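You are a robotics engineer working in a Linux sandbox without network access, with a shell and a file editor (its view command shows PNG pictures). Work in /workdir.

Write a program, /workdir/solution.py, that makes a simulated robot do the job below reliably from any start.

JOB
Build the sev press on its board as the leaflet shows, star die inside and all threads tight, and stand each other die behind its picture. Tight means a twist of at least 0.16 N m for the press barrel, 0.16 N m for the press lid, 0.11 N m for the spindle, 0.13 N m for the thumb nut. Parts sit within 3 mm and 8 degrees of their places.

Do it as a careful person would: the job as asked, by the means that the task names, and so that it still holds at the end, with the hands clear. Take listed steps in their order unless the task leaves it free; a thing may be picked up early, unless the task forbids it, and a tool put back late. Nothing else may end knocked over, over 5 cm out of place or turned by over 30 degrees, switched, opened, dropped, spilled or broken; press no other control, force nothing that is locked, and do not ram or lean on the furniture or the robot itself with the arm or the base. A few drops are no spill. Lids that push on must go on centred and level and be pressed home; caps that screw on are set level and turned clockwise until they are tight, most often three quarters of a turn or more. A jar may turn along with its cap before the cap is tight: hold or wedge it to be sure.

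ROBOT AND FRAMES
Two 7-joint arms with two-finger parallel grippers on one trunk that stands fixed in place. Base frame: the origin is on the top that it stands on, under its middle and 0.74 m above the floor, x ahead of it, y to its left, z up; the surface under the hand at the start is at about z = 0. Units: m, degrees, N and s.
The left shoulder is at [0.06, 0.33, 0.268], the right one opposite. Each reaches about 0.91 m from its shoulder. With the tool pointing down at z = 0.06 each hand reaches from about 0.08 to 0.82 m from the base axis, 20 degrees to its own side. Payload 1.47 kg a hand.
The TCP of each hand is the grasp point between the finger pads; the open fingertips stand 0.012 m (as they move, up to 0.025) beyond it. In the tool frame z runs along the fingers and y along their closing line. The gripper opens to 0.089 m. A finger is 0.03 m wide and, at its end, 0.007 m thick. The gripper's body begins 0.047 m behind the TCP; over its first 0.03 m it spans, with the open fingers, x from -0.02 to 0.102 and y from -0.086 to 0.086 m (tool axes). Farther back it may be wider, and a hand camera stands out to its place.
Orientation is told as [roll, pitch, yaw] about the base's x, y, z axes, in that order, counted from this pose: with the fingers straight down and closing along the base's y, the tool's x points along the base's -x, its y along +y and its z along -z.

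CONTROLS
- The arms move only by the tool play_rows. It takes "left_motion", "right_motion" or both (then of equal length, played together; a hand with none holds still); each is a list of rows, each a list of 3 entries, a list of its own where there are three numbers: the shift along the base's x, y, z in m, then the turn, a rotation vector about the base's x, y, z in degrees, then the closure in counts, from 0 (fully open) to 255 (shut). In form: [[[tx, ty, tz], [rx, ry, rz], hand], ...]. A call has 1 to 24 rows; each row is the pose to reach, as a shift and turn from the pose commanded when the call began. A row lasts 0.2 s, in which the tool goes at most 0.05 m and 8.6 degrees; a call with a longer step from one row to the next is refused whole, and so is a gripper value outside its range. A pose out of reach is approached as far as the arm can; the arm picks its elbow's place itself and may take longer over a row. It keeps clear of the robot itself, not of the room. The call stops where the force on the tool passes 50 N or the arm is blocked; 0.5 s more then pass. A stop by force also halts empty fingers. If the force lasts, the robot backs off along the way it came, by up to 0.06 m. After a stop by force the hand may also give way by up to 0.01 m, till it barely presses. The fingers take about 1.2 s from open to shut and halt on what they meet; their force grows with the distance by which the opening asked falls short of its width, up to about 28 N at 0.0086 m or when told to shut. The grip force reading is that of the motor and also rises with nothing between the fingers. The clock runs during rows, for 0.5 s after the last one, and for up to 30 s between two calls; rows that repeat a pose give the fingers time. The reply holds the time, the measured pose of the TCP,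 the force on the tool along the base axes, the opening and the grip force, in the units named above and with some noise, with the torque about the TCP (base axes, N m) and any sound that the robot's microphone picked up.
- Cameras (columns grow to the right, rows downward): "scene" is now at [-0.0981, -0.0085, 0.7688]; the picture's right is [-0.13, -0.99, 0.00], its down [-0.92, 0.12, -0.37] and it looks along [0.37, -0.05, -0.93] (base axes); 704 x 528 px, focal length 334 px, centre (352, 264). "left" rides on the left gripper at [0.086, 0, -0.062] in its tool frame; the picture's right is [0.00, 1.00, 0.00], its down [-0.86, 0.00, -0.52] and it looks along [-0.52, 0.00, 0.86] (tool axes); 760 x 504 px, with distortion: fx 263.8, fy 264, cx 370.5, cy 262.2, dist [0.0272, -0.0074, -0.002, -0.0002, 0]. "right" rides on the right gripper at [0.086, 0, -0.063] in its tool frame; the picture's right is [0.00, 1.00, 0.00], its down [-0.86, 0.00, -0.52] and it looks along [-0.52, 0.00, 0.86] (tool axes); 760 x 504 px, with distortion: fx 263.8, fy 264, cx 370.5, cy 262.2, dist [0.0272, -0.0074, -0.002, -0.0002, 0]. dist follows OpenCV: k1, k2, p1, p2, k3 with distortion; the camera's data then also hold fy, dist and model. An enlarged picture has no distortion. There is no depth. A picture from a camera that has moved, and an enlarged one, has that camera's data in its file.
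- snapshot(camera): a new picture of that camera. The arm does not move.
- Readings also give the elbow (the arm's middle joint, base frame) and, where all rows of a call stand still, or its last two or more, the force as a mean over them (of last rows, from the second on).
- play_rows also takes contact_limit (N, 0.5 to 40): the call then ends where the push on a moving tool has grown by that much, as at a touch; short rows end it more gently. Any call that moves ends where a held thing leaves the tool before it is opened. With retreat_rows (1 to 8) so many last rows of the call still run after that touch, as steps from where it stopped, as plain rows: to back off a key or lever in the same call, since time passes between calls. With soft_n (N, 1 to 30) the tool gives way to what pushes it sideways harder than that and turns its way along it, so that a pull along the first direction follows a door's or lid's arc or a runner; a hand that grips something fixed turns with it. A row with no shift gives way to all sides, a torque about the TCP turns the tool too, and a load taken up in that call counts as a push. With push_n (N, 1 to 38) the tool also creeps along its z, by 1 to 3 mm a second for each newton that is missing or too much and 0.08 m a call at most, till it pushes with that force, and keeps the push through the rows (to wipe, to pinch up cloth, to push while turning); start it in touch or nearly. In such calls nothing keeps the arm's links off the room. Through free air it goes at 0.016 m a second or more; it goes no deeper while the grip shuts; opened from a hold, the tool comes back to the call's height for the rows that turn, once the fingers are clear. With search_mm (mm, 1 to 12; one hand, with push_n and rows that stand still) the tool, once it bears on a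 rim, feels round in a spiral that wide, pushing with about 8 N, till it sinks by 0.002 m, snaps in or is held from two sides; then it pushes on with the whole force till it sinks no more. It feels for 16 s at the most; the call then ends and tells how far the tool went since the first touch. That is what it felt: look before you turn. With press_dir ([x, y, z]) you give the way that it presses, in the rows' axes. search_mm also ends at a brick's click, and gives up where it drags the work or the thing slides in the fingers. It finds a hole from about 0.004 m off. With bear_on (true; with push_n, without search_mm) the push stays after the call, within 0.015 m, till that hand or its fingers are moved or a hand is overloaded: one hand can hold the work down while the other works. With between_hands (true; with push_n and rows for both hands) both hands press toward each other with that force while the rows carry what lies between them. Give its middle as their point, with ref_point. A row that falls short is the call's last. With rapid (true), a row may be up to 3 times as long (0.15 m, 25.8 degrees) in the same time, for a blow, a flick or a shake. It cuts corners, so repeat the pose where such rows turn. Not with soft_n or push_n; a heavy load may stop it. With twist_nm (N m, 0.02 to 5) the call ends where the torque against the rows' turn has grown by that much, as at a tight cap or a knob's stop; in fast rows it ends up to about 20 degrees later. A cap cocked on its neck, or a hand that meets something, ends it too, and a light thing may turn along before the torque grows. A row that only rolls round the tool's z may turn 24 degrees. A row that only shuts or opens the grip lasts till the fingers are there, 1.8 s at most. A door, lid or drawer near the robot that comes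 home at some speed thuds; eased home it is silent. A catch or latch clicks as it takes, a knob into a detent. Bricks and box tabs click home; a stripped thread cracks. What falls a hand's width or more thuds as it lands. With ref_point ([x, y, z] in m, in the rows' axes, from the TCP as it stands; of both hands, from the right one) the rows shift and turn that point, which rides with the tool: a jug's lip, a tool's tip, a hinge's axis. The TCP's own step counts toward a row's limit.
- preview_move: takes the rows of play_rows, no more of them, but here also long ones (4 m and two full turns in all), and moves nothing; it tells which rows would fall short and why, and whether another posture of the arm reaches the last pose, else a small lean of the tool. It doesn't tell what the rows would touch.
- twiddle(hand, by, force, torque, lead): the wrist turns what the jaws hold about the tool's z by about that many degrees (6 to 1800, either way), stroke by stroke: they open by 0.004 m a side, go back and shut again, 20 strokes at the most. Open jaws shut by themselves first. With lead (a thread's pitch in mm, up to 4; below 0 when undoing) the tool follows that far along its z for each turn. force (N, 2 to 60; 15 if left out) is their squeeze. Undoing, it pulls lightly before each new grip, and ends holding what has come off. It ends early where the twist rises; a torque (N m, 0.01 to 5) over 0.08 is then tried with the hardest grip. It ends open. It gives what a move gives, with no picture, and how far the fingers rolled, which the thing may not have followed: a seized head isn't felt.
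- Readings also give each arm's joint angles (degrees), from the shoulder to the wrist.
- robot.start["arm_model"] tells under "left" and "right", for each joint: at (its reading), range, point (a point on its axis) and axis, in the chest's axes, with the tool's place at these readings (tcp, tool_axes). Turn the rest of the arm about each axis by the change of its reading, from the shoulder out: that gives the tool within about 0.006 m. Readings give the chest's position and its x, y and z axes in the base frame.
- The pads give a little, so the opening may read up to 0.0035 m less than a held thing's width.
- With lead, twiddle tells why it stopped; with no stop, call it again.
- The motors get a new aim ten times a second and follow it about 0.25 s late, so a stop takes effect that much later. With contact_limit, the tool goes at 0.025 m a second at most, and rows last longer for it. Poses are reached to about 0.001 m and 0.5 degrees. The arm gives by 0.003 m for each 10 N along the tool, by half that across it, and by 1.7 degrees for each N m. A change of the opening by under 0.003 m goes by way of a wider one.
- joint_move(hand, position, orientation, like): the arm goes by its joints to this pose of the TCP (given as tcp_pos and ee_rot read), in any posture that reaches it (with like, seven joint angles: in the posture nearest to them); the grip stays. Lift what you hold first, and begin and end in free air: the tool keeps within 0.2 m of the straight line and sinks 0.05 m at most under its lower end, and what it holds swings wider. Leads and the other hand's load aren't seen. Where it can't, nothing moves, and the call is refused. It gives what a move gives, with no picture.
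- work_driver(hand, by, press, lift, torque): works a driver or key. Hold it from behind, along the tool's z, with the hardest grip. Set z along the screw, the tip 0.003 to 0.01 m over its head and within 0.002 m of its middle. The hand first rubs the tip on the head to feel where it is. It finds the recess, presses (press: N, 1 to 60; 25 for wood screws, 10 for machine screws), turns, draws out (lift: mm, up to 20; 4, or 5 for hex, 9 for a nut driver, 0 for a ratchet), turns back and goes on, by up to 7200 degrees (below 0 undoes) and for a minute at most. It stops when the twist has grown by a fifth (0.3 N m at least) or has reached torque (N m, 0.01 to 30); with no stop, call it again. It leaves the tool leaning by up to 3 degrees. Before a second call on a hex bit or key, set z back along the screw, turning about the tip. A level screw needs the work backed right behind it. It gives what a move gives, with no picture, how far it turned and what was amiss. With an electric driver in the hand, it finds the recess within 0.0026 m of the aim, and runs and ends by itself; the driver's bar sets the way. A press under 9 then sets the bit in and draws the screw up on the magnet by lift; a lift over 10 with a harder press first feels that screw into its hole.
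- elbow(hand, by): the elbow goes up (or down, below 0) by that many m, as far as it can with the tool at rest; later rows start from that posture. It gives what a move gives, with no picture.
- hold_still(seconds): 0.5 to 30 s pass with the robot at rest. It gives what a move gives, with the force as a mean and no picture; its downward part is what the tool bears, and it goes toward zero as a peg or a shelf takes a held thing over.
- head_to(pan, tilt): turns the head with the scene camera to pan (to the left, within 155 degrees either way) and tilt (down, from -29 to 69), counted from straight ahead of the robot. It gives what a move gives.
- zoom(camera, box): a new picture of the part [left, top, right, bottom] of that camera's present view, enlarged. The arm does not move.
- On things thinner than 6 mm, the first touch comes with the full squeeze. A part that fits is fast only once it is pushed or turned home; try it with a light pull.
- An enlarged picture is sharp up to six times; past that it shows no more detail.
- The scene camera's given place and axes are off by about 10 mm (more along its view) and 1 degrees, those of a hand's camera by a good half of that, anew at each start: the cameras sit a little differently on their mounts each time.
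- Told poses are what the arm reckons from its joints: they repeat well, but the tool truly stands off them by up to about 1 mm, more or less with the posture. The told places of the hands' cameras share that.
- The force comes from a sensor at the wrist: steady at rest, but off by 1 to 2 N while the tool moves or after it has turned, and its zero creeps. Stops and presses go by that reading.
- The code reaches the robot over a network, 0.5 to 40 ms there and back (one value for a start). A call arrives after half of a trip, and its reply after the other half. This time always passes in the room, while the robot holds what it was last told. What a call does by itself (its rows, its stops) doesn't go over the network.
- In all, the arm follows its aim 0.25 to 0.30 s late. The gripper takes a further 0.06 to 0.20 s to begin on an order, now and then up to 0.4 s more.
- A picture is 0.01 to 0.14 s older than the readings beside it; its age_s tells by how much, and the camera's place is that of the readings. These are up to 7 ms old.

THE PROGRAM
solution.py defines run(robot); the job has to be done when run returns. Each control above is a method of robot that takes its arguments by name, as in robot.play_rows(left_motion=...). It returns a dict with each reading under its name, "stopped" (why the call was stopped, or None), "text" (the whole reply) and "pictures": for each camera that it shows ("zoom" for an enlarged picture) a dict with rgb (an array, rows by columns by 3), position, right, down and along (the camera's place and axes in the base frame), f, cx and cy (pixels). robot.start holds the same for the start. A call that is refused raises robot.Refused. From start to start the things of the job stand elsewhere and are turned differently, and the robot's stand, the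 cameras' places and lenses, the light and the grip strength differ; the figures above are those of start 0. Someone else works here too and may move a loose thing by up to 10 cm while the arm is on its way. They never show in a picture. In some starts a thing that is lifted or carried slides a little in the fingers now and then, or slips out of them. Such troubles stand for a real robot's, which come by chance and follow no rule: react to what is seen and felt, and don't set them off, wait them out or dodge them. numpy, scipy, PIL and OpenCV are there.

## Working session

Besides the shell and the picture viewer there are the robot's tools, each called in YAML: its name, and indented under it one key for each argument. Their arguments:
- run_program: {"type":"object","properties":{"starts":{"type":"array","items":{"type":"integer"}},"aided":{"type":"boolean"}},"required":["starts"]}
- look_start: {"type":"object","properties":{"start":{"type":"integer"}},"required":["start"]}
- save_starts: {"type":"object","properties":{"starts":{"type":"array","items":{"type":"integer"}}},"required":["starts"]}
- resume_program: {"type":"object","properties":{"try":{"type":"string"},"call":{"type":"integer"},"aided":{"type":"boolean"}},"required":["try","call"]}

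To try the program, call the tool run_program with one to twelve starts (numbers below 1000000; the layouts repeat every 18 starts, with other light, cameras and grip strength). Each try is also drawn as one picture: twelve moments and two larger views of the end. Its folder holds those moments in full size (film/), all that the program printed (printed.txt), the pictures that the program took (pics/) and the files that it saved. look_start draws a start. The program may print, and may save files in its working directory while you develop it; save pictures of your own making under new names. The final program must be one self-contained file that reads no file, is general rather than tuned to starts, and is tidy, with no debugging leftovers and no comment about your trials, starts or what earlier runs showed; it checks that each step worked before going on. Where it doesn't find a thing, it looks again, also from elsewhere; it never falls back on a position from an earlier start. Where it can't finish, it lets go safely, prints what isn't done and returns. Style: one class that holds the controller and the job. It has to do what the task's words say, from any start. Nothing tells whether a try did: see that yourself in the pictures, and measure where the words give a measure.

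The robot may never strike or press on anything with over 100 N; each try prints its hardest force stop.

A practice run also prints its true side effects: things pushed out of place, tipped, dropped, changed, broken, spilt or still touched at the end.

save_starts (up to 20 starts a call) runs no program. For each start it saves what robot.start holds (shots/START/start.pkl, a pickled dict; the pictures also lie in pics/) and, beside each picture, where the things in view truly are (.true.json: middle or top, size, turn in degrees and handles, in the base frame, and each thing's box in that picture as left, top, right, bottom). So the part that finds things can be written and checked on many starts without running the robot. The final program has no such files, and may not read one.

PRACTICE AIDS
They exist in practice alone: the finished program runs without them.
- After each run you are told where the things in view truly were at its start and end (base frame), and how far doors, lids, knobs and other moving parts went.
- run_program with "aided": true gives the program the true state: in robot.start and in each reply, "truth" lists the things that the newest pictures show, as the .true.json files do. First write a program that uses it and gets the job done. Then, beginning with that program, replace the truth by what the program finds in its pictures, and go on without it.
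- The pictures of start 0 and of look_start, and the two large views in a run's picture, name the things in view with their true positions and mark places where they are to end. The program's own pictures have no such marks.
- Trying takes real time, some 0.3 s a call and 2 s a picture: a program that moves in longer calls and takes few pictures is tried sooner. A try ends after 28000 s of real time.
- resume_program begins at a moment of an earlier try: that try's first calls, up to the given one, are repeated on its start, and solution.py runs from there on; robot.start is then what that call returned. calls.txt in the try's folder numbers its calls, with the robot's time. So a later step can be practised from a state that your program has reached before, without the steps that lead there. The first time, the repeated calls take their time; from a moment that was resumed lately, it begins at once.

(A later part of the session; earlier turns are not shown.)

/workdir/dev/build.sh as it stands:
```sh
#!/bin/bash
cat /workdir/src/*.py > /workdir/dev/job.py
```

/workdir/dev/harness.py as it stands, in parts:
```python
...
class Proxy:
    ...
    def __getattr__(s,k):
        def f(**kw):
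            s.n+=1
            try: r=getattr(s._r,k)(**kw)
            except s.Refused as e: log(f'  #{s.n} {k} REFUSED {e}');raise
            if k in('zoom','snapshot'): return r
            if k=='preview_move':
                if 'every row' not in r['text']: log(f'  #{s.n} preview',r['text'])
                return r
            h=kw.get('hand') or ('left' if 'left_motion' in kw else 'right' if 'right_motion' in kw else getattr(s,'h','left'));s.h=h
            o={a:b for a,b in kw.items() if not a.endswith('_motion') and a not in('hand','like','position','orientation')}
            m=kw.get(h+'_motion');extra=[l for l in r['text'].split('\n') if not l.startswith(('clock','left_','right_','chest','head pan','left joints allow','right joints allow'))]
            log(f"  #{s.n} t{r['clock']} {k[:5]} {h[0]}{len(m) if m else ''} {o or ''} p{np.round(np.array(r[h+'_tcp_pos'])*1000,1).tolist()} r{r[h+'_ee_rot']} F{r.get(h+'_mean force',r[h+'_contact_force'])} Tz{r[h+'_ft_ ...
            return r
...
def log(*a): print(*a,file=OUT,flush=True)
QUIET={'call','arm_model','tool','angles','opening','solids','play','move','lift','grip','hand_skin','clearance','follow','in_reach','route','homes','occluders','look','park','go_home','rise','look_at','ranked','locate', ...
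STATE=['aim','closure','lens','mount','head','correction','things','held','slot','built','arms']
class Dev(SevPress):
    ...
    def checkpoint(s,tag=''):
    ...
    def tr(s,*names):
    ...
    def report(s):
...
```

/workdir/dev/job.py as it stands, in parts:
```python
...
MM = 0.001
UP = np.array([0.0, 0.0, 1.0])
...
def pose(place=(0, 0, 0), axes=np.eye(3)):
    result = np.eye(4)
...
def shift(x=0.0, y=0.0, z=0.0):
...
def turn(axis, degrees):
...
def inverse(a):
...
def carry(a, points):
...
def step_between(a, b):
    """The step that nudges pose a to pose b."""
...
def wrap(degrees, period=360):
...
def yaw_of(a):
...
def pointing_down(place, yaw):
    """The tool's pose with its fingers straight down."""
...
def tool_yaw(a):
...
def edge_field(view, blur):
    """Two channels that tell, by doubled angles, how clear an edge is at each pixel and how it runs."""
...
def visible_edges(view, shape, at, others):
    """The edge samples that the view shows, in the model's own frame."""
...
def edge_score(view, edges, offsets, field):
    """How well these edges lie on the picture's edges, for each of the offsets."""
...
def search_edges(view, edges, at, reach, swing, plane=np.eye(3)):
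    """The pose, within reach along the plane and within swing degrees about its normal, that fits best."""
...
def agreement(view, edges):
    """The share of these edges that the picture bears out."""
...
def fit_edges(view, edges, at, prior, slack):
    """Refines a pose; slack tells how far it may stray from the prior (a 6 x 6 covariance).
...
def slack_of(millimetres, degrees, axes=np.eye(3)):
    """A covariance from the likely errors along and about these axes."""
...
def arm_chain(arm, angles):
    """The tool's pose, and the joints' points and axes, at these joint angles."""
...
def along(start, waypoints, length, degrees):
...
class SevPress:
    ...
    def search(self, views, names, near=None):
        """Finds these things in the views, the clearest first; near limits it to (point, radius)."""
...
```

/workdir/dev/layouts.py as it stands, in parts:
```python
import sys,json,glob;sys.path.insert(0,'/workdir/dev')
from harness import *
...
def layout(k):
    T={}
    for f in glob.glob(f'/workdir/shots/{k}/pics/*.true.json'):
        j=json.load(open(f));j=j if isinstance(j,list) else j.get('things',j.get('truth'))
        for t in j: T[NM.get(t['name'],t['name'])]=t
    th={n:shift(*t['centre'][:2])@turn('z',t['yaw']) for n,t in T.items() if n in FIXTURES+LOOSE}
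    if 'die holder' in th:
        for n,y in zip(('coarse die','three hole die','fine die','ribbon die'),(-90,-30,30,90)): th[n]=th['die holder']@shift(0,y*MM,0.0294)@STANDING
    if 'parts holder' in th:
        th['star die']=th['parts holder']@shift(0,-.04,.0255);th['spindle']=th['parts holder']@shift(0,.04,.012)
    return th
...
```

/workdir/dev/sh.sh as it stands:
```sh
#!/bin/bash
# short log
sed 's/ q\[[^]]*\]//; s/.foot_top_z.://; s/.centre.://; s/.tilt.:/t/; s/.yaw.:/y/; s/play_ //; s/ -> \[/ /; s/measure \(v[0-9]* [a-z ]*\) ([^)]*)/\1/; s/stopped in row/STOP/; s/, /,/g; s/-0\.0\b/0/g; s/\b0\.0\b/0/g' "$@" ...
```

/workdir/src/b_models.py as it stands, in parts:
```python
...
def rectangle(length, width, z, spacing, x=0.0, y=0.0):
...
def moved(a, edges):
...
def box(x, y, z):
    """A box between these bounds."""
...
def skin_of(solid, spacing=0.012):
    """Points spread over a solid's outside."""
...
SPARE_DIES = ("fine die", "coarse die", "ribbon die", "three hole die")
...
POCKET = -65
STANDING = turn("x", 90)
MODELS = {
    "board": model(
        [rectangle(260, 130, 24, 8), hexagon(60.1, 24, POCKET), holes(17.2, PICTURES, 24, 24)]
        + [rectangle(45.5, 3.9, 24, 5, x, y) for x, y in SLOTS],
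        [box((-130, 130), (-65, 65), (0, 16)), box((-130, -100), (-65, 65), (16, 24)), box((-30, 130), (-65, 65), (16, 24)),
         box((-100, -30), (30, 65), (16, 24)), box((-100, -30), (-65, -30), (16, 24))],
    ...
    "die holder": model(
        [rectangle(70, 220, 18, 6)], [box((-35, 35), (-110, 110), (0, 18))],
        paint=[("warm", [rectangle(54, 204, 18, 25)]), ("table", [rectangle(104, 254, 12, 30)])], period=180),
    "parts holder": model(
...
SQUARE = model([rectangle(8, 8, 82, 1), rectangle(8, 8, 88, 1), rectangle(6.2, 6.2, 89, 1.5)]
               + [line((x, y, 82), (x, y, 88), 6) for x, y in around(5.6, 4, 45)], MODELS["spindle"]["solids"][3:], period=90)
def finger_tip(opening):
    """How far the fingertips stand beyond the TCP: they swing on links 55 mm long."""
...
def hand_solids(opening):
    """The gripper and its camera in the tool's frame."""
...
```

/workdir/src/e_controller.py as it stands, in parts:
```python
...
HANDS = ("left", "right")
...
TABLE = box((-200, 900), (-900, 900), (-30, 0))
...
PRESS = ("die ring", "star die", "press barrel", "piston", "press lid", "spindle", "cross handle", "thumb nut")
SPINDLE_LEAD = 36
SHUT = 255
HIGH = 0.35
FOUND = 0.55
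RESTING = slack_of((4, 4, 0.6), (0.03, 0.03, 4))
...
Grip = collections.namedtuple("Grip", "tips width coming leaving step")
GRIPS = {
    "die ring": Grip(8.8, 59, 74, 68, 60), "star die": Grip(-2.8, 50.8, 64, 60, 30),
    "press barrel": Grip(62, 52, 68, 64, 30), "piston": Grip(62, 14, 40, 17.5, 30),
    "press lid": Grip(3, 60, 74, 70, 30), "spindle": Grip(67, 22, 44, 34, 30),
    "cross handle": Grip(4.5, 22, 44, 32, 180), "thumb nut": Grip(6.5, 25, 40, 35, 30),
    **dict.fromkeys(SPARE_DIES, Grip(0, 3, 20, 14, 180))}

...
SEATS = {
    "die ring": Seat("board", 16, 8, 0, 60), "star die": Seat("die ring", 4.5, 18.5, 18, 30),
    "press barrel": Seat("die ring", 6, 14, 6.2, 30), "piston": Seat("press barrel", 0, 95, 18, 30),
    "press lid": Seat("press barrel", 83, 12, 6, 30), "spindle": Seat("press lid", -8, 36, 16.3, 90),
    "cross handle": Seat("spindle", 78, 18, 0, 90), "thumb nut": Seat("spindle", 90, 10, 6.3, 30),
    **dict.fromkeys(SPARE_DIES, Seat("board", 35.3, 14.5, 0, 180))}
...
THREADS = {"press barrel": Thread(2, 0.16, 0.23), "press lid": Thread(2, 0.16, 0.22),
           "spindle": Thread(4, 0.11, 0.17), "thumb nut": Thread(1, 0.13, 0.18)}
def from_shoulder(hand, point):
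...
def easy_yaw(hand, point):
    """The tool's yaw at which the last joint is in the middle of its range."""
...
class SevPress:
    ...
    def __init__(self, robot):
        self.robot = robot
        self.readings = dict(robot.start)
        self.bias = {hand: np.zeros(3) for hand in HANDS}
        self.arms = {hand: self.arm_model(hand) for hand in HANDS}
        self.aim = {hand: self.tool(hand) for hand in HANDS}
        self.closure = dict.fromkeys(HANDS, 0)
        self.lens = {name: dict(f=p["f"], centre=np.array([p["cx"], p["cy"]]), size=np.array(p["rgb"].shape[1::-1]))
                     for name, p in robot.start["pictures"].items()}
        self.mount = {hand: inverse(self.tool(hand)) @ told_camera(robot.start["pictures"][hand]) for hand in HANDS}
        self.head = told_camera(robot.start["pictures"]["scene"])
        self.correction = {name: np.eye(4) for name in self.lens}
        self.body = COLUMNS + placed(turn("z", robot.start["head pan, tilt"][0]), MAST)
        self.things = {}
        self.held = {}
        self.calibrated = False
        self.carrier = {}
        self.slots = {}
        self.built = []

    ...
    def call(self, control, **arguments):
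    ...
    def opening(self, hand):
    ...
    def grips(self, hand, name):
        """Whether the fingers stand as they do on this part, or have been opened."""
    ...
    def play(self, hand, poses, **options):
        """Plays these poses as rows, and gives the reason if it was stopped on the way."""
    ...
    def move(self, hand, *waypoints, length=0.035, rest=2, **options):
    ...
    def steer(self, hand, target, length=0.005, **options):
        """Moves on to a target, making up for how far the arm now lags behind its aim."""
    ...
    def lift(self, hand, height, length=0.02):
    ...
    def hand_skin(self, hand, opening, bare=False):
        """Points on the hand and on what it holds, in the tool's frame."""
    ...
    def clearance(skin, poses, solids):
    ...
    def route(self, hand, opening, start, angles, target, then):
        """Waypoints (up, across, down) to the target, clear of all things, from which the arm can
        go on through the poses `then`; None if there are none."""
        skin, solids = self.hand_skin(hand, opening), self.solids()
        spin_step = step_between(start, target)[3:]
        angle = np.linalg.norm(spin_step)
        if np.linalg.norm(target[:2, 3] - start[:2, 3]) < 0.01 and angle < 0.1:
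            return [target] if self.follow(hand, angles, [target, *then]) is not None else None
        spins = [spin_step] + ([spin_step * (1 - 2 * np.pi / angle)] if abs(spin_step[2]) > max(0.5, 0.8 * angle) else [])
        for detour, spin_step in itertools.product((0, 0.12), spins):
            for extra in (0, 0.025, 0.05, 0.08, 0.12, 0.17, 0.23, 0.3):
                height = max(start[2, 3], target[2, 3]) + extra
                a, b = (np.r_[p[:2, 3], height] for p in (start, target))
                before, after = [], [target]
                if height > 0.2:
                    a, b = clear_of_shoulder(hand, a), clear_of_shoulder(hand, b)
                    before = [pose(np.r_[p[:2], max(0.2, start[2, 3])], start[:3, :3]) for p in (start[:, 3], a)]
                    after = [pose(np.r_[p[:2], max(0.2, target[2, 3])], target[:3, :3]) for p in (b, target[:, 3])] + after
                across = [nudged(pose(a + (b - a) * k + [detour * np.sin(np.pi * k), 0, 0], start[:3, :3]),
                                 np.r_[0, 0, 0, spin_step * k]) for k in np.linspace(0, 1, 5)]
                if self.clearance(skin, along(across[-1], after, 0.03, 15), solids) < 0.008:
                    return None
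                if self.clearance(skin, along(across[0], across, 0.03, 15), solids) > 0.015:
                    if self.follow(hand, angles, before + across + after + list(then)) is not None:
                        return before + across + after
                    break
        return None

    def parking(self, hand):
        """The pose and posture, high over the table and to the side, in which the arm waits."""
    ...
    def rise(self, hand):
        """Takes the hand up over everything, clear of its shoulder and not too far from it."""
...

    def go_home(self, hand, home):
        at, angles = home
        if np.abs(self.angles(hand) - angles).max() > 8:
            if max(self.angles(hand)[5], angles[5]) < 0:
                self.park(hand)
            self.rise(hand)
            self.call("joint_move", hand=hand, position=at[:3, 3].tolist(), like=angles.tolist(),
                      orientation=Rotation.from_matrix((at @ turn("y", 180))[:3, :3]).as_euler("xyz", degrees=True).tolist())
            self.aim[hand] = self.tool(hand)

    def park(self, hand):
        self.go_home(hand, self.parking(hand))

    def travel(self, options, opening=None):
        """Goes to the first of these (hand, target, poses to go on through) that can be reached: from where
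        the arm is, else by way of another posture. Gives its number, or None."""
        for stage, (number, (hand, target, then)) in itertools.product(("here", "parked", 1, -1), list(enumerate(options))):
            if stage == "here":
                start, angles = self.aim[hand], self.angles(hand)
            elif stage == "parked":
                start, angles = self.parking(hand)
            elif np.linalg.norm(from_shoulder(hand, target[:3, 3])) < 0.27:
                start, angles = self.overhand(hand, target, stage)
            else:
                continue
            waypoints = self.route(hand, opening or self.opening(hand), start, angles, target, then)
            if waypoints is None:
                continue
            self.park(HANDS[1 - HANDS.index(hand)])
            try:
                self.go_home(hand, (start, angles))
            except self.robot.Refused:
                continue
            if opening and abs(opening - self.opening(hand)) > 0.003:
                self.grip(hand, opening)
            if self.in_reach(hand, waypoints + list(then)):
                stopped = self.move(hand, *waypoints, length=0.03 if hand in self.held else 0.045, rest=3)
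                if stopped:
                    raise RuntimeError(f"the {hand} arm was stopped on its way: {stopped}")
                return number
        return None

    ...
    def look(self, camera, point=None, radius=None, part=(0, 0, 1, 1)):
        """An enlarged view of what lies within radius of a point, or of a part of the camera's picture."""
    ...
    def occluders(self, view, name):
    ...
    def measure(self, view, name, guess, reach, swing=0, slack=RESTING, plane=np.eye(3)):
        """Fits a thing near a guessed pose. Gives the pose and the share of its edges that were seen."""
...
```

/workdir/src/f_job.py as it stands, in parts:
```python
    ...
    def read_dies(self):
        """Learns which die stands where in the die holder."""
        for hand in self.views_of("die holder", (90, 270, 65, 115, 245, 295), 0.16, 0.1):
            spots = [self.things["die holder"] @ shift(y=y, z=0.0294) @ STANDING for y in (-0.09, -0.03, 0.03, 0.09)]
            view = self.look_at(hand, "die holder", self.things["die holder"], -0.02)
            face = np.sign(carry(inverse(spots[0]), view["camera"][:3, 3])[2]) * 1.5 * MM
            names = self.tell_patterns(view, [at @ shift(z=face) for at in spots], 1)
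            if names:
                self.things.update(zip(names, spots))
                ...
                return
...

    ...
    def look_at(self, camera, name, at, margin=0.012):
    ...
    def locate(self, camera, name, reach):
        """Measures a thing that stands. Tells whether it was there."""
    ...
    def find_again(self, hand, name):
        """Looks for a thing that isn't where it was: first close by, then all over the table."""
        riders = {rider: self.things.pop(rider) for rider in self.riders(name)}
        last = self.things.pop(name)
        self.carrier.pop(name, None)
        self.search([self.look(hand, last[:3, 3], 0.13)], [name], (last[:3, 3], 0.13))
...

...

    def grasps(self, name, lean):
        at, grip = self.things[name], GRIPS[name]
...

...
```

```bash
cd /workdir; for s in 1 2 11 14; do echo == $s; n=$(grep -n '> screw.*' runs/024_start$s/out.txt | sed -n 3p | cut -d: -f1); sed -n "$n,\$p" runs/024_start$s/out.txt | grep 'twidd\|< screw\|< verify\|< read_sq\|height\|TRUTH \(spin\|cross\|thumb\)\|check_hold \[\|search_mm' | W=185 dev/sh.sh | sed 's/{.by.*lead.: [0-9]} p//; s/ r\[[^]]*\] F\[[^]]*\]//'; done | cut -c1-165 | head -90
```

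```text
== 1
  #362 t669.9 twidd r [302.0,125.5,194.6] Tz0.0 w32.7/0 fingers rolled: 1080.0 strokes: 7
  #363 t704.3 twidd r [300.9,125.7,190.7] Tz0.0 w32.7/0.1 fingers rolled: 311.0 strokes: 4 stoppe
   < verify [0.8868 [-0.   0.   1.5  0.4  0.8 -0. ]]
  < screw [0.08,0.1,0.18]
  < verify [0.8857 [0.7 0.2 2.2 0.3 0.5 0. ]]
  < read_square [[0.51,34.35,0.72],[0.5,34.55,0.72],[0.49,39.85,0.79],[0.4,117.72,0.64],[0.29,65.41,0.43]]
    TRUTH spindle (303.2 124.7 97.7 y34.3 t0.0,0) { [0.302,0.126,0.147],y 35.0,t 0, [0.097,0.197]}
   < check_hold [0.7374 0.7677 [ 0.8 -0.  -0.7 -0.   0.7 -0.1]]
    TRUTH cross handle (464.4 166.7 29.8 y50.2 t0.1,0.3) { [0.462,0.168,0.038],y 51.0,t 0, [0.03,0.046]}
    TRUTH cross handle (303.6 124.6 218.8 y-55.4 t-0.2,0) { [0.303,0.126,0.227],y -55.0,t 0, [0.218,0.235]}
   < check_hold [0.697 0.898 [ 0.9 -0.  -0.9  0.1  1.4 -0.2]]
   < check_hold [0.898 0.9082 [-0. -0.  0.  0. -0.  0.]]
    height -0.1
    TRUTH cross handle (303.5 123.3 175.5 y-56.0 t0.5,0) { [0.303,0.126,0.212],y -56.0,t 1, [0.203,0.222]}
  < verify [0.7826 [-0.1  0.3 -0.7  0.3 -0.1 -0.3]]
    TRUTH cross handle (303.4 123.9 175.7 y-56.3 t0,0) { [0.303,0.125,0.183],y -56.0,t 0, [0.175,0.191]}
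   < check_hold [0.8602 0.8602 [ 0.3 -0.  -0.2  0.1  0.3 -0. ]]
    TRUTH thumb nut (508.9 416.7 30.7 y-0.3 t-0.2,0) { [0.507,0.417,0.04],y -147.0,t 0, [0.03,0.05]}
    TRUTH thumb nut (303.4 124.3 222.2 y33.8 t-0.2,-0.3) { [0.302,0.125,0.232],y -113.0,t 0, [0.222,0.242]}
   < check_hold [0.8925 0.8495 [ 0.3 -0.  -0.2  0.1  0.3 -0. ]]
   < check_hold [0.8602 0.828 [ 0.4  0.  -0.3  0.1  0.3 -0. ]]
    height 5.3
    TRUTH thumb nut (303.9 124.6 192.9 y33.8 t-0.2,-0.3) { [0.304,0.126,0.22],y -113.0,t 0, [0.21,0.23]}
  #429 t840.1 twidd l [303.9,125.9,217.6] Tz0.01 w37.6/0.1 fingers rolled: 1200.0 strokes: 7
  #430 t907.9 twidd l [302.7,124.1,214.7] Tz0.02 w57.1/0 fingers rolled: 890.0 strokes: 6
  #431 t931.8 twidd l [303.0,125.0,215.9] Tz0.0 w38.0/0.1 fingers rolled: 64.0 strokes: 3 stopp
   < verify [0.8902 [-1.3  0.6 -1.4  0.1 -0.5  0. ]]
  < screw [0.05,0.07,0.06,0.09,0.08,0.11,0.09,0.1,0.1,0.1,0.15,0.17,0.12,0.1,0.12,0.14,0.12,0.13]
  < verify [0.9878 [-0.6 -0.2 -1.  -0.2  0.  -0.2]]
    TRUTH thumb nut (303.7 125.8 187.3 y33.7 t0,0) { [0.302,0.126,0.196],y -129.0,t 0, [0.186,0.206]}
== 2
  #407 t709.9 twidd r [332.5,74.1,193.4] Tz0.0 w33.7/0 fingers rolled: 1100.0 strokes: 7
  #408 t744.8 twidd r [333.3,74.4,188.7] Tz0.0 w33.7/0 fingers rolled: 310.0 strokes: 4 stopped: 
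   < verify [0.8654 [-0.2  0.1  0.8  0.1  0.5  0. ]]
  < screw [0.08,0.11,0.2]
  < verify [0.8077 [ 0.2  0.4  2.  -0.1  0.7  0. ]]
  < read_square [[0.67,17.54,0.96],[0.67,16.88,0.91],[0.63,106.38,0.88],[0.48,24.51,0.77],[0.2,88.04,0.53]]
    TRUTH spindle (332.6 74.1 97.5 y17.5 t0.0,0) { [0.333,0.074,0.147],y 19.0,t 0, [0.097,0.197]}
   < check_hold [0.8522 0.8947 [-0.1 -0.   0.3 -0.1  0.7  0.2]]
    TRUTH cross handle (324.4 194.5 29.8 y2.2 t0.2,0.2) { [0.324,0.195,0.038],y 2.0,t 0, [0.03,0.046]}
    TRUTH cross handle (332.6 74.1 218.7 y-72.6 t0.2,0) { [0.332,0.074,0.226],y -72.0,t 0, [0.218,0.235]}
   < check_hold [0.7826 0.8333 [ 0.3  0.  -0.1 -0.1  1.   0.1]]
   < check_hold [0.7826 0.8421 [ 0.3  0.  -0.1 -0.1  1.   0.1]]
   < check_hold [0.7658 0.8273 [ 0.2 -0.  -0.  -0.1  1.   0.1]]
  #448 t805.1 l3 {'push_n': 6,'search_mm': 2.5,'press_dir': [0,0,-1]} p[334.8,72.2,204.9] Tz0.0 w21.8/27.3 the left tool went since the first touch: [
    height -0.3
    TRUTH cross handle (334.6 71.6 175.1 y-73.3 t-0.1,-0.2) { [0.334,0.074,0.188],y -72.0,t 0, [0.18,0.196]}
  < verify [0.8174 [-0.4 -0.1 -0.9 -0.5  0.7 -0.4]]
    TRUTH cross handle (334.1 73.8 175.1 y-72.2 t0.0,0) { [0.334,0.074,0.183],y -73.0,t 0, [0.175,0.191]}
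   < check_hold [0.8696 0.8478 [ 0.2  0.  -0.  -0.1  0.4  0. ]]
    TRUTH thumb nut (255.9 252.6 29.9 y13.4 t-0.1,-0.2) { [0.257,0.252,0.039],y 160.0,t 0, [0.029,0.049]}
    TRUTH thumb nut (333.8 73.0 221.2 y47.7 t-0.1,0.2) { [0.335,0.073,0.23],y -166.0,t 1, [0.22,0.24]}
   < check_hold [0.8804 0.8681 [ 0.2  0.   0.   0.1  0.5 -0. ]]
   < check_hold [0.8804 0.8681 [ 0.1 -0.  -0.   0.1  0.4 -0. ]]
    height 5.7
    TRUTH thumb nut (332.5 74.2 193.4 y47.2 t-0.1,-0.1) { [0.333,0.074,0.219],y -166.0,t 0, [0.209,0.23]}
  #479 t904.2 twidd r [333.3,74.0,220.6] Tz0.0 w38.1/0.1 fingers rolled: 1100.0 strokes: 7
  #480 t966.0 twidd r [333.2,74.9,217.6] Tz0.0 w38.1/0 fingers rolled: 900.0 strokes: 6
  #481 t991.0 twidd r [333.1,74.6,217.1] Tz-0.01 w38.5/0 fingers rolled: 133.0 strokes: 3 stopped:
   < verify [0.9565 [-0.3 -0.3 -0.6 -0.1 -0.3  0.1]]
  < screw [0.08,0.15,0.19]
  < verify [0.9684 [ 0.1  0.1 -0.5 -0.  -0.1 -0.1]]
    TRUTH thumb nut (332.2 74.0 187.3 y47.5 t0.0,0) { [0.333,0.074,0.196],y 179.0,t 0, [0.186,0.206]}
== 11
  #341 t630.4 twidd r [314.6,141.8,193.6] Tz-0.03 w32.7/0 fingers rolled: 1150.0 strokes: 7
  #342 t663.7 twidd r [314.9,142.0,190.7] Tz-0.06 w34.0/0 fingers rolled: 274.0 strokes: 4 stopp
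   < verify [0.9038 [ 0.3  0.7  1.4 -0.4  0.5  0. ]]
  < screw [0.07,0.12,0.14,0.15,0.16,0.16,0.17,0.18]
  < verify [0.8824 [ 0.1  1.   2.5 -0.3  0.5  0. ]]
  < read_square [[0.75,37.19,0.96],[0.75,37.47,0.94],[0.74,36.95,0.95],[0.4,116.32,0.64],[0.36,109.44,0.43]]
    TRUTH spindle (315.0 141.4 97.6 y37.2 t0.0,0) { [0.314,0.142,0.147],y 38.0,t 0, [0.097,0.197]}
   < check_hold [0.7059 0.8333 [-1.8 -0.1  1.8  0.1 -0.9  0.1]]
    TRUTH cross handle (492.5 -21.6 29.8 y82.6 t0.5,0.8) { [0.492,-0.02,0.038],y 83.0,t 0, [0.03,0.046]}
    TRUTH cross handle (314.6 141.3 218.5 y126.8 t0,-0.1) { [0.314,0.143,0.227],y 127.0,t 1, [0.218,0.236]}
   < check_hold [0.8667 0.8396 [ 1.2  0.1 -1.2  0.   2.2 -0.2]]
   < check_hold [0.8571 0.8302 [ 1.1  0.1 -1.1  0.   2.2 -0.2]]
    height -1.9
    TRUTH cross handle (314.9 140.9 173.9 y127.3 t-0.3,0.1) { [0.315,0.143,0.215],y 127.0,t 1, [0.205,0.224]}
  < verify [0.7302 [ 0.  -0.3 -2.1  1.  -0.2  0. ]]
    TRUTH cross handle (314.9 141.1 175.9 y127.3 t0.0,0) { [0.314,0.143,0.183],y 127.0,t 0, [0.175,0.191]}
   < check_hold [0.9579 0.9474 [ 0.1  0.  -0.2 -0.1  0.1 -0. ]]
    TRUTH thumb nut (268.4 254.5 30.5 y-14.7 t0.3,0.3) { [0.268,0.255,0.04],y 127.0,t 1, [0.03,0.05]}
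    TRUTH thumb nut (314.8 141.2 223.0 y7.1 t0.2,-0.1) { [0.315,0.142,0.232],y 149.0,t 0, [0.222,0.242]}
   < check_hold [0.9158 0.9263 [ 0.2  0.  -0.1 -0.   0.2 -0. ]]
   < check_hold [0.9684 0.9684 [ 0.2  0.  -0.2 -0.1  0.1 -0. ]]
    height 5.0
    TRUTH thumb nut (314.1 141.2 193.0 y7.1 t0.2,-0.1) { [0.314,0.142,0.219],y 149.0,t 0, [0.209,0.229]}
  #409 t797.3 twidd r [314.4,141.9,222.8] Tz-0.02 w36.7/0 fingers rolled: 1120.0 strokes: 7
  #410 t858.4 twidd r [313.9,141.8,220.9] Tz-0.01 w37.5/0.1 fingers rolled: 900.0 strokes: 6
```

```bash
cd /workdir && cat > dev/vs.py <<'EOF'
import sys,re,glob,collections
D=collections.defaultdict(list);S=collections.defaultdict(list)
for r in sys.argv[1:]:
  for d in sorted(glob.glob('/workdir/runs/%03d_*'%int(r))):
    name=None;L=open(d+'/out.txt').read().split('\n');roll=[]
    for l in L:
        m=re.match(r'( *)> verify \w+ (.*)',l)
        if m: name=('die' if m[2].split()[0] in('fine','coarse','ribbon','three') else m[2])+(' (in screw)' if len(m[1])>2 else '')
        m=re.match(r' *< verify \[(\S+) \[(.*)\]\]',l)
        if m: v=list(map(float,m[2].split()));D[name].append('%.2f/%.1f/%+.1f'%(float(m[1]),(v[0]**2+v[1]**2)**.5,v[2]))
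        m=re.search(r'fingers rolled: (\S+)',l)
        if m: roll.append(int(float(m[1])))
        m=re.search(r'< screw (.*)',l)
        if m: S[name].append('%d%s'%(sum(roll),m[1].replace(' ','').replace('0.','.')));roll=[]
for k,v in D.items(): print(k,' '.join(v))
for k,v in S.items(): print(k,' '.join(v))
EOF
python dev/vs.py 24 20; grep -h 'check_hold \[' runs/024_*/out.txt | awk '{gsub(/[][]/," "); if ($4>0.55 && $4>$3+0.1) print $3,$4,$5,$6,$7,$8,$9,$10}' | tr '\n' ';'; grep -h 'twidd.*stopped' runs/024_start1/out.txt | sed 's/.*stopped//' | cut -c1-250
```

```text
die 0.99/0.3/-0.7 0.74/0.4/+4.3 0.95/0.7/+0.1 0.96/0.6/+3.0 1.00/0.7/+2.7 0.95/0.9/+1.0 0.97/0.9/+0.6 0.97/0.3/-0.8 0.98/0.4/-0.5 0.98/0.7/+0.3 0.92/0.5/+0.3 0.87/0.4/-0.1 0.94/0.7/+0.8 0.97/0.4/+0.3 0.75/0.2/+5.7 0.92/0.6/-0.2 0.89/0.7/-0.3 0.91/0.6/+0.1 0.97/0.8/+1.1 0.89/0.2/-2.7 0.98/0.8/+1.3 0.86/0.6/+1.5 0.95/0.4/-0.1 0.97/0.8/+0.0 0.89/0.8/+0.1 0.94/0.6/+0.3 0.82/0.7/+2.8 0.89/0.8/+0.0 0.95/0.6/+0.2 0.97/0.9/+4.0 0.99/0.7/+3.9 0.93/0.5/+3.6 0.93/0.6/-0.6 0.88/0.7/+3.8 0.95/0.9/+0.5 0.91/0.5/+1.2 0.94/0.4/+3.1 0.95/0.6/+0.5 0.94/1.0/+1.0 0.98/0.9/+0.3 0.87/0.7/+0.4 0.97/0.9/+0.1 0.89/0.5/-1.0 0.92/0.7/-0.9
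die ring 0.90/0.4/-0.1 0.91/0.8/-0.1 0.95/0.3/-0.0 0.91/0.2/-0.2 0.92/0.4/-0.1 0.93/0.3/-0.2 0.90/0.7/-0.2
star die 0.98/1.3/+0.3 0.98/0.2/+0.5 0.95/0.2/+0.1 0.95/0.3/+0.2 0.97/0.5/+0.4 0.95/0.4/+0.4
press barrel (in screw) 0.87/1.2/-0.2 0.90/0.6/+0.3 0.86/0.7/-0.3 0.90/0.4/+0.2 0.91/0.1/+0.4
press barrel 0.91/0.4/+0.1 0.99/0.4/+0.5 0.90/0.4/-0.1 0.95/0.2/+0.5 0.93/0.6/+0.3
piston 0.92/0.5/-0.4 0.89/0.1/-0.7 0.89/0.5/-0.5 0.87/0.2/-0.1 0.89/1.0/+0.2
press lid (in screw) 0.90/0.4/-0.4 0.91/0.8/-0.6 0.88/0.7/-0.5 0.91/0.6/-0.1 0.89/1.3/-0.3
press lid 0.88/0.8/-0.4 0.96/0.8/-0.7 0.89/0.6/-0.5 0.82/0.3/-0.4 0.88/1.1/-0.1
spindle (in screw) 0.89/0.0/+1.5 0.90/0.8/+1.4 0.91/0.2/+2.0 0.87/0.2/+0.8 0.88/0.5/+4.6
spindle 0.89/0.7/+2.2 0.88/1.0/+2.5 0.86/0.5/+2.9 0.81/0.4/+2.0
cross handle 0.78/0.3/-0.7 0.73/0.3/-2.1 0.85/0.2/-0.4 0.82/0.4/-0.9
thumb nut (in screw) 0.89/1.4/-1.4 0.97/0.9/-1.1 0.99/0.7/-0.7 0.96/0.4/-0.6
thumb nut 0.99/0.6/-1.0 0.96/0.5/-0.8 0.94/0.9/-0.3 0.97/0.1/-0.5
press barrel (in screw) 1052[.08,.19,.22,.24] 1044[.04,.11,.13,.12,.18,.28] 1043[.07,.11,.29] 1050[.13,.25] 1050[.1,.29]
press lid (in screw) 1052[.1,.15,.22] 1043[.09,.26] 1042[.16,.24] 1058[.09,.24] 1051[.28]
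spindle (in screw) 1391[.08,.1,.18] 1424[.07,.12,.14,.15,.16,.16,.17,.18] 1413[.07,.09,.1,.12,.13,.11,.12,.14,.15,.15,.15,.17,.16,.17,.19] 1410[.08,.11,.2]
thumb nut (in screw) 2154[.05,.07,.06,.09,.08,.11,.09,.1,.1,.1,.15,.17,.12,.1,.12,.14,.12,.13] 2154[.08,.08,.09,.06,.07,.08,.08,.09,.12,.13,.14,.15,.15,.15,.17,.22] 2133[.07,.06,.06,.06,.07,.1,.09,.1,.15,.15,.14,.15,.15,.15,.18] 2133[.08,.15,.19]
0.4545 0.8462 0.1 -0. 0.6 0. 0.1 -0.;0.7937 0.9127 -1.7 -0.2 1.1 0.1 -0.4 0.;0.697 0.898 0.9 -0. -0.9 0.1 1.4 -0.2;0.7059 0.8333 -1.8 -0.1 1.8 0.1 -0.9 0.1;0.792 0.9286 -1.1 -0.1 0.5 0.1 -0.4 0.;: the twist at the wrist rose to the torque asked for
: the twist at the wrist rose to the torque asked for
: the twist at the wrist rose to the torque asked for
: the twist at the wrist rose to the torque asked for
```

```bash
cd /workdir && python - <<'EOF'
def sub(p,pairs):
    t=open(p).read()
    for a,b in pairs:
        assert t.count(a)==1,(p,a,t.count(a))
        t=t.replace(a,b)
    open(p,'w').write(t)
sub('src/b_models.py',[('''        [rectangle(70, 220, 18, 6)], [box((-35, 35), (-110, 110), (0, 18))],
        paint=[("warm", [rectangle(54, 204, 18, 25)]), ("table", [rectangle(104, 254, 12, 30)])], period=180),''',
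'''        [rectangle(220, 70, 18, 6)], [box((-110, 110), (-35, 35), (0, 18))],
        paint=[("warm", [rectangle(204, 54, 18, 25)]), ("table", [rectangle(254, 104, 12, 30)])], period=180),''')])
sub('src/e_controller.py',[
('SPINDLE_LEAD = 36\n',''),
('"thumb nut": Grip(6.5, 25, 40, 35, 30),\n    **dict','"thumb nut": Grip(7.5, 25, 40, 35, 30),\n    "die holder": Grip(7, 70, 86, 84, 180), **dict'),
('        self.carrier = {}\n','        self.carrier = {}\n        self.origin = {}\n'),
('''                if self.clearance(skin, along(across[0], across, 0.03, 15), solids) > 0.015:
''','''                poses = along(across[0], across, 0.03, 15)
                if self.clearance(skin, poses + [shift(z=-0.015) @ p for p in poses if hand in self.held], solids) > 0.015:
'''),
('''    def go_home(self, hand, home):
        at, angles = home
        if np.abs(self.angles(hand) - angles).max() > 8:
            if max(self.angles(hand)[5], angles[5]) < 0:
                self.park(hand)
            self.rise(hand)
            self.call("joint_move", hand=hand, position=at[:3, 3].tolist(), like=angles.tolist(),
                      orientation=Rotation.from_matrix((at @ turn("y", 180))[:3, :3]).as_euler("xyz", degrees=True).tolist())
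            self.aim[hand] = self.tool(hand)
''','''    def swing(self, hand, angles):
        at = arm_chain(self.arms[hand], angles)[0] @ turn("y", 180)
        self.call("joint_move", hand=hand, position=at[:3, 3].tolist(), like=angles.tolist(),
                  orientation=Rotation.from_matrix(at[:3, :3]).as_euler("xyz", degrees=True).tolist())
        self.aim[hand] = self.tool(hand)

    def go_home(self, hand, angles):
        """Takes the arm to a high posture. With a load, the wrist is bent over in a short move of its own."""
        if np.abs(self.angles(hand) - angles).max() <= 8:
            return
        if max(self.angles(hand)[5], angles[5]) < 0:
            self.park(hand)
        self.rise(hand)
        if hand in self.held and self.angles(hand)[5] * angles[5] < 0:
            midway = (self.angles(hand) + angles) / 2
            for bend in (-15, 15):
                midway[5] = bend * np.sign(angles[5])
                self.swing(hand, midway)
        self.swing(hand, angles)
'''),
('self.go_home(hand, self.parking(hand))','self.go_home(hand, self.parking(hand)[1])'),
('self.go_home(hand, (start, angles))','self.go_home(hand, angles)'),
])
t=open('src/f_job.py').read()
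a=t.index('    def grasps(');
head=t[:a]
head=head.replace('''(90, 270, 65, 115, 245, 295), 0.16, 0.1):
            spots = [self.things["die holder"] @ shift(y=y, z=0.0294) @ STANDING for y in (-0.09, -0.03, 0.03, 0.09)]''',
'''(0, 180, -25, 25, 155, 205), 0.16, 0.1):
            spots = [self.things["die holder"] @ shift(x=x, z=0.0294) @ turn("z", 90) @ STANDING for x in (-0.09, -0.03, 0.03, 0.09)]''')
head=head.replace('''        """Looks for a thing that isn't where it was: first close by, then all over the table."""
''','''        """Looks for a thing that isn't where it was: first close by, then all over the table."""
        if name in self.carrier and not self.locate(hand, self.carrier[name], 0.012):
            name = self.carrier[name]
''')
open('src/f_job.py','w').write(head+'''    def grasps(self, name):
        at, grip = self.things[name], GRIPS[name]
        return [pointing_down(at[:3, 3] + (grip.tips * MM + finger_tip(grip.width * MM)) * UP, yaw_of(at) + yaw)
                for yaw in range(0, 360, grip.step)]

    @staticmethod
    def strain(hand, tool, wish=0):
        """How far a pose is from the arm's easiest ones."""
        off = wrap(tool_yaw(tool) - easy_yaw(hand, tool[:3, 3]) - wish)
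        return abs(off) / 90 + 8 * abs(np.linalg.norm(from_shoulder(hand, tool[:3, 3])) - 0.4)

    def ranked(self, name, choices, opening, wish=0):
        """The (hand, pose, cost) choices at which the hand has room, as (hand, pose), the best first."""
        costs, solids = [], self.solids(without=[name, "board", "die holder", "parts holder", *set(PRESS) & set(self.built)])
        for hand, tool, cost in choices:
            room = min(self.clearance(self.hand_skin(hand, opening * MM, bare=True), [tool, shift(z=0.03) @ tool], solids),
                       self.clearance(skin_of(hand_solids(opening * MM)[1]), [tool], self.solids() + [TABLE]))
            if room > 0.003:
                costs.append((cost + self.strain(hand, tool, wish) + 150 * max(0, 0.018 - room), hand, tool))
        return [choice[1:] for choice in sorted(costs, key=lambda choice: choice[0])]

    def headroom(self, name, tool):
        """How far the hand has to rise from a grasp to be over the part."""
        fingers = np.vstack([skin_of(solid) for solid in hand_solids(GRIPS[name].coming * MM)])
        return carry(self.things[name], MODELS[name]["skin"])[:, 2].max() - carry(tool, fingers)[:, 2].min()

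    def hover(self, name):
        """Takes a hand over a part. Gives the hand and the part's pose in its fingers to be."""
        choices = self.ranked(name, [(hand, tool, 0) for hand in HANDS for tool in self.grasps(name)], GRIPS[name].coming)
        number = self.travel([(hand, shift(z=max(self.headroom(name, tool) + 0.03, 0.14 - tool[2, 3])) @ tool, [tool])
                              for hand, tool in choices], GRIPS[name].coming * MM)
        if number is None:
            raise RuntimeError(f"can't reach the {name}")
        hand, tool = choices[number]
        return hand, inverse(tool) @ self.things[name]

    def seize(self, name):
        """Measures a part from above and shuts the fingers on it. Gives the hand and the part's pose in it."""
        marker = self.carrier[name] if name in SPARE_DIES else name
        for _ in range(4):
            hand, within = self.hover(name)
            top = self.headroom(name, self.things[name] @ inverse(within))
            if self.locate(hand, marker, 0.012):
                self.move(hand, shift(z=top + 0.008) @ self.things[name] @ inverse(within), length=0.02, rest=3)
                if self.locate(hand, marker, 0.004):
                    break
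                self.lift(hand, 0.06)
            self.find_again(hand, marker)
        else:
            raise RuntimeError(f"can't measure the {name}")
        self.steer(hand, shift(z=top + 0.003) @ self.things[name] @ inverse(within))
        if self.steer(hand, self.things[name] @ inverse(within), contact_limit=6):
            if (self.tool(hand) @ within - self.things[name])[2, 3] > 0.0015:
                raise LookupError(f"the fingers met something at the {name}")
        self.grip(hand, 0)
        if not self.grips(hand, name):
            raise LookupError(f"the fingers missed the {name}")
        return hand, within

    def take(self, name):
        """Grips a part, measures it in the fingers and lifts it. Gives the hand."""
        hand, within = self.seize(name)
        if name in SPARE_DIES:
            within[[0, 2], 3] = (inverse(self.tool(hand)) @ self.things[name])[[0, 2], 3]
        else:
            view = self.look_at(hand, name, self.things[name])
            at, share = self.measure(view, name, self.things[name], 0.002, 0, slack_of((2, 2, 0.2), (0.2, 0.2, 2)))
            within = inverse(view["tool"]) @ (at if share > FOUND else self.things[name])
        self.held[hand] = name, within
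        self.origin[name] = self.things.pop(name), self.carrier.pop(name, None)
        self.lift(hand, 0.045 if name == "spindle" else 0.03, length=0.005)
        self.check_hold(hand)
        return hand

    def check_hold(self, hand):
        """Measures the part in the fingers anew, for it may have slid. A die that is seen edge-on tells nothing."""
        name, within = self.held[hand]
        if name in SPARE_DIES:
            return None
        view = self.look_at(hand, name, self.tool(hand) @ within)
        axes, guess = view["tool"][:3, :3], view["tool"] @ within
        before = agreement(view, moved(guess, visible_edges(view, MODELS[name], guess, self.occluders(view, name))))
        at, share = self.measure(view, name, guess, 0.008, 3, slack_of((2, 0.5, 2), (0.4, 2, 0.5), axes), axes[:, [2, 0, 1]])
        if share > max(FOUND, before + 0.1):
            self.held[hand] = name, inverse(view["tool"]) @ at
        return [before, share, np.round(step_between(within, inverse(view["tool"]) @ at) * [1000, 1000, 1000, 57, 57, 57], 1)]

    def draw_out(self):
        """Slides the die holder a little outward if a die stands too close to a shoulder for the hand."""
        out = min((from_shoulder(hand, self.things[die][:3, 3]) for hand in HANDS for die in SPARE_DIES), key=np.linalg.norm)
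        if np.linalg.norm(out) > 0.142:
            return
        hand, _ = self.seize("die holder")
        step = out * min(0.152 - np.linalg.norm(out), 0.04) / np.linalg.norm(out)
        others = self.solids(without=["die holder", *SPARE_DIES])
        slides = [pose(carry(turn("z", yaw), step)) for yaw in (0, 20, -20, 40, -40)]
        slide = max(slides, key=lambda slide: min(0.01, self.clearance(MODELS["die holder"]["skin"], [slide @ self.things["die holder"]], others)))
        before = self.tool(hand)
        self.move(hand, slide @ self.aim[hand], length=0.005, contact_limit=12)
        self.place("die holder", self.tool(hand) @ inverse(before) @ self.things["die holder"])
        self.grip(hand, GRIPS["die holder"].leaving * MM)
        self.lift(hand, 0.06)

    # ---- putting

    def seats(self, name):
        """The poses that a part may take on its mate, in the mate's frame, each with a cost."""
        seat, along_board = SEATS[name], yaw_of(self.things["board"]) - yaw_of(self.things[SEATS[name].mate])
        yaws = np.arange(0, 360, seat.step) + along_board * (name == "spindle")
        x, y = self.slots[name] if name in SPARE_DIES else (POCKET * (name == "die ring"), 0)
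        return [(shift(x * MM, y * MM, seat.height * MM) @ turn("z", yaw) @ (STANDING if name in SPARE_DIES else np.eye(4)),
                 abs(wrap(yaw - along_board, 180)) / 10 if name == "cross handle" else 0) for yaw in yaws]

    def bring(self, hand):
        """Carries what the hand holds over its seat. Gives the seat in its mate's frame."""
        name, within = self.held[hand]
        mate, _, entry, _, _ = SEATS[name]
        for _ in range(3):
            choices = [(hand, self.things[mate] @ at @ inverse(within), cost) for at, cost in self.seats(name)]
            choices = self.ranked(name, choices, GRIPS[name].leaving, 60 * (name in THREADS))
            number = self.travel([(hand, shift(z=(entry + 25) * MM) @ tool, [tool]) for hand, tool in choices])
            if number is None:
                raise RuntimeError(f"can't reach the place of the {name}")
            seat = inverse(self.things[mate]) @ choices[number][1] @ within
            if self.locate(hand, "board", 0.008):
                return seat
            self.find_again(hand, "board")
        raise RuntimeError("can't measure the board")

    def over(self, hand, seat, height):
        """The tool's pose at which the held part is so many mm over its seat."""
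        name, within = self.held[hand]
        return shift(z=height * MM) @ self.things[SEATS[name].mate] @ seat @ inverse(within)

    def height(self, hand, seat):
        return (self.tool(hand) - self.over(hand, seat, 0))[2, 3] / MM

    def in_slot(self, hand):
        """Whether the held die, eased off its rest, meets a wall on both sides."""
        middle, pushes = shift(z=0.002) @ self.aim[hand], []
        for side in (1, -1):
            self.move(hand, middle, middle @ shift(y=side * 0.002), length=0.002, rest=4)
            pushes.append(self.readings[hand + "_mean force"] @ middle[:3, 1])
        self.move(hand, middle, shift(z=-0.002) @ middle, length=0.002)
        return pushes[1] - pushes[0] > 1.5

    def is_in(self, hand, seat):
        """Whether the held part has gone into its seat, though it may have slid in the fingers."""
        name = self.held[hand][0]
        enough = SEATS[name].rest + (4 if name in DROPPED_IN else 2.5 if name == "spindle" else 1.8)
        if self.height(hand, seat) > enough and name != "piston":
            self.check_hold(hand)
        return self.height(hand, seat) <= enough or (name in SPARE_DIES and self.in_slot(hand))

    def insert(self, hand, seat):
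        """Lines the held part up with its seat and lowers it in; where it stays on the rim, feels for the way in."""
        name = self.held[hand][0]
        mate, _, entry, rest, _ = SEATS[name]
        for _ in range(3):
            for height in (12, 3):
                self.check_hold(hand)
                if mate != "board" or height < 12:
                    self.locate(hand, "board" if name == "cross handle" else mate, 0.002)
                if self.steer(hand, self.over(hand, seat, entry + height), contact_limit=5):
                    break
            self.steer(hand, self.over(hand, seat, rest - (0 if name in DROPPED_IN else 2)), length=0.002, contact_limit=4)
            if self.is_in(hand, seat):
                return
            if name not in DROPPED_IN:
                self.play(hand, [self.aim[hand]] * 3, push_n=6, search_mm=2.5, press_dir=[0, 0, -1])
                if self.is_in(hand, seat):
                    return
            self.lift(hand, max(entry + 15 - self.height(hand, seat), 12) * MM, length=0.005)
        raise LookupError(f"the {name} doesn't go in")

    def twist(self, hand):
        """The twist about the tool's axis that resists a clockwise turn."""
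        return self.readings[hand + "_ft_torque"][2]

    def centre_on(self, hand, name, height):
        """Brings the open fingers to their place on a part that stands so many mm over its seat."""
        self.grip(hand, GRIPS[name].leaving * MM)
        self.locate(hand, "board", 0.004)
        seat = self.things[name]
        self.things[name] = shift(z=height * MM) @ seat
        place = self.grasps(name)[0][:3, 3]
        self.things[name] = seat
        at = self.sighting(hand, name, shift(z=height * MM) @ seat)
        self.steer(hand, pointing_down(place if at is None else np.r_[at[:2, 3], place[2]], tool_yaw(self.aim[hand])), contact_limit=6)

    def screw(self, hand, name):
        """Runs a part that is set on its thread down to its seat. Tells whether it stopped there, and not before."""
        pitch, rolled = THREADS[name].pitch, 0
        whole = SEATS[name].rest / pitch * 360
        for _ in range(8):
            reply = self.call("twiddle", hand=hand, by=min(whole + 400 - rolled, 1080), force=20, torque=0.08, lead=pitch)
            self.aim[hand] = self.tool(hand)
            rolled += reply["fingers rolled"]
            self.centre_on(hand, name, max(0, 0.95 * whole - rolled) / 360 * pitch)
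            if reply["stopped"] and rolled > 0.8 * whole:
                return True
            if rolled > whole + 300:
                break
        return False

    def unscrew(self, hand, name):
        """Takes off a part that didn't run down its thread as it should."""
        pitch = THREADS[name].pitch
        for _ in range(3):
            reply = self.call("twiddle", hand=hand, by=-1080, force=20, lead=-pitch)
            if reply["stopped"]:
                break
        self.aim[hand] = self.tool(hand)
        self.grip(hand, 0)
        if not self.grips(hand, name) or self.move(hand, shift(z=0.03) @ self.aim[hand], length=0.005, contact_limit=6):
            raise RuntimeError(f"the {name} neither runs down its thread nor comes off")

    def tighten(self, hand, name):
        """Turns a part on in small steps, till the twist is well over what counts as tight or rises no more."""
        thread, zero, twists = THREADS[name], self.twist(hand), [0, 0]
        self.grip(hand, 0)
        if thread.tight > 0.15:
            self.move(hand, shift(z=-0.001) @ self.aim[hand])
        while len(twists) < 36 and max(twists) < thread.goal:
            self.play(hand, [self.aim[hand] @ turn("z", 1.5)] * 3)
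            twists.append(self.twist(hand) - zero)
            if len(twists) > 12 and max(twists[-8:]) <= max(twists[:-8]) and sorted(twists)[-2] > thread.tight:
                break
        if max(twists) < thread.goal and sorted(twists)[-2] < thread.tight:
            raise RuntimeError(f"the {name} doesn't get tight")
        return np.round(twists[2:], 2).tolist().__repr__()

    def sighting(self, camera, name, seat):
        """The pose of a part that should be at this seat, or None if it doesn't show there."""
        view = self.look_at(camera, name, seat)
        right = view["camera"][:3, 0] * [1, 1, 0]
        plane = np.c_[right, UP, np.cross(right, UP)]
        at, share = self.measure(view, name, seat, 0.003, 0, slack_of((0.7, 0.7, 3), (1, 1, 3)), plane)
        return at if share > FOUND else None

    def sits(self, camera, name):
        """Whether a part is seen where it was meant to go. The height of thin ones shows poorly."""
        at = self.sighting(camera, name, self.things[name])
        if at is None:
            return False
        step = step_between(self.things[name], at)
        return (np.linalg.norm(step[:2]) < 0.003 and np.degrees(np.linalg.norm(step[3:5])) < 5
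                and abs(step[2]) < (0.008 if name in SPARE_DIES or name == "spindle" else 0.003))

    def read_square(self, hand):
        """Measures how the square on the spindle is turned."""
        at = self.things["spindle"]
        view = self.look(hand, at[:3, 3] + 0.088 * UP, 0.014)
        best = []
        for yaw in range(0, 90, 10):
            edges = visible_edges(view, SQUARE, at @ turn("z", yaw), view["hands"])
            fit, _ = fit_edges(view, edges, search_edges(view, edges, at @ turn("z", yaw), 0.001, 5), at @ turn("z", yaw), RESTING)
            best.append((edge_score(view, moved(fit, edges), np.zeros((1, 3)), edge_field(view, 1.5))[0], yaw_of(fit)))
        self.things["spindle"] = pose(at[:3, 3]) @ turn("z", max(best)[1])

    def fit(self, name):
        """Takes a part, puts it in its place and checks it there."""
        hand = self.take(name)
        seat = self.bring(hand)
        self.insert(hand, seat)
        hold = self.held.pop(hand)
        self.things[name], self.carrier[name] = self.things[SEATS[name].mate] @ seat, SEATS[name].mate
        if name in THREADS:
            if not self.screw(hand, name):
                self.unscrew(hand, name)
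                self.held[hand] = hold
                del self.things[name], self.carrier[name]
                raise LookupError(f"the {name} didn't take its thread")
            self.tighten(hand, name)
        self.grip(hand, GRIPS[name].leaving * MM)
        self.lift(hand, 0.045, length=0.01)
        self.locate(hand, "board", 0.005)
        if not self.sits(hand, name):
            raise RuntimeError(f"the {name} doesn't sit in its place")
        if name == "spindle":
            self.locate(hand, name, 0.002)
            self.read_square(hand)

    def let_go(self):
        """Puts back what a hand still holds, and takes fingers that are shut or low away from the work."""
        for hand in HANDS:
            if hand in self.held:
                name, within = self.held[hand]
                at, carrier = self.origin[name]
                if self.grips(hand, name):
                    self.move(hand, shift(z=0.03) @ self.aim[hand], length=0.005, contact_limit=6)
                    tools = [at @ turn("z", yaw) @ inverse(within) for yaw in ([0] if name in SPARE_DIES else range(0, 360, 90))]
                    number = self.travel([(hand, shift(z=0.05) @ tool, [tool]) for tool in tools])
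                    self.steer(hand, shift(z=-0.001) @ tools[number or 0], contact_limit=4)
                    at = pose(at[:3, 3], (tools[number or 0] @ within)[:3, :3])
                self.things[name] = at
                self.carrier.update({name: carrier} if carrier else {})
                del self.held[hand]
            if self.aim[hand][2, 3] < 0.3:
                self.grip(hand, self.opening(hand) + 0.012)
                self.lift(hand, 0.06)

    def persist(self, step, *arguments):
        """Does a step, and begins it again where a part was missed, lost or wouldn't go in."""
        for _ in range(5):
            try:
                return step(*arguments)
            except LookupError as trouble:
                reason = trouble
                self.let_go()
        raise RuntimeError(reason)

    def build(self):
        self.prepare()
        self.persist(self.draw_out)
        for name in SPARE_DIES + PRESS:
            self.persist(self.fit, name)
            self.built.append(name)
        for hand in HANDS:
            self.park(hand)
''')
sub('src/e_controller.py',[('SHUT = 255\n','DROPPED_IN = ("star die", "piston")\nSHUT = 255\n')])
sub('dev/layouts.py',[("    if 'parts holder' in th:","        th['die holder']=th['die holder']@turn('z',90)\n    if 'parts holder' in th:")])
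sub('dev/harness.py',[("'parking','overhand'}","'parking','overhand','swing','sighting','persist','centre_on'}"),("if k=='preview_move':\n                if 'every row' not in r['text']: log(f'  #{s.n} preview',r['text'])","if k=='preview_move':\n                if 'every row' not in r['text']: log(f'  #{s.n} preview',r['text'][:130])")])
EOF
dev/build.sh
cat > dev/full.py <<'EOF'
import sys; sys.path.insert(0,'/workdir/dev')
from harness import *
class Full(Dev):
    def tell_patterns(s,*a):
        r=Dev.tell_patterns(s,*a);log(np.round(s.scores,2).tolist());return r
    def prepare(s):
        Dev.prepare(s);s.report();s.checkpoint('prepared')
    def take(s,name):
        h=Dev.take(s,name);s.look(h,part=(.3,.3,.7,.7));s.tr(name);return h
    def insert(s,hand,seat):
        n=s.held[hand][0];s.tr(n);Dev.insert(s,hand,seat);log('    height',round(s.height(hand,seat),1))
    def in_slot(s,h):
        r=Dev.in_slot(s,h);return r
    def fit(s,name):
        try: Dev.fit(s,name)
        except LookupError as e:
            log('TROUBLE',name,repr(e));s.checkpoint('trouble');s.call('hold_still',seconds=1)
            for c in (s.robot.h,'scene'): s.look(c)
            s.tr(name);raise
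        s.tr(name,'board');s.built.append(name);s.checkpoint(name);s.built.pop()
@guarded
def run(robot):
    s=Full(robot)
    try: s.build()
    except Exception:
        log(traceback.format_exc());s.checkpoint('failed')
        s.call('hold_still',seconds=1.5)
        for c in ('left','right','scene'): s.look(c)
        s.tr(*s.truth)
EOF
cp dev/full.py solution.py; python -c "
import sys;sys.path.insert(0,'dev');import job"
```

```text
(no output)
```

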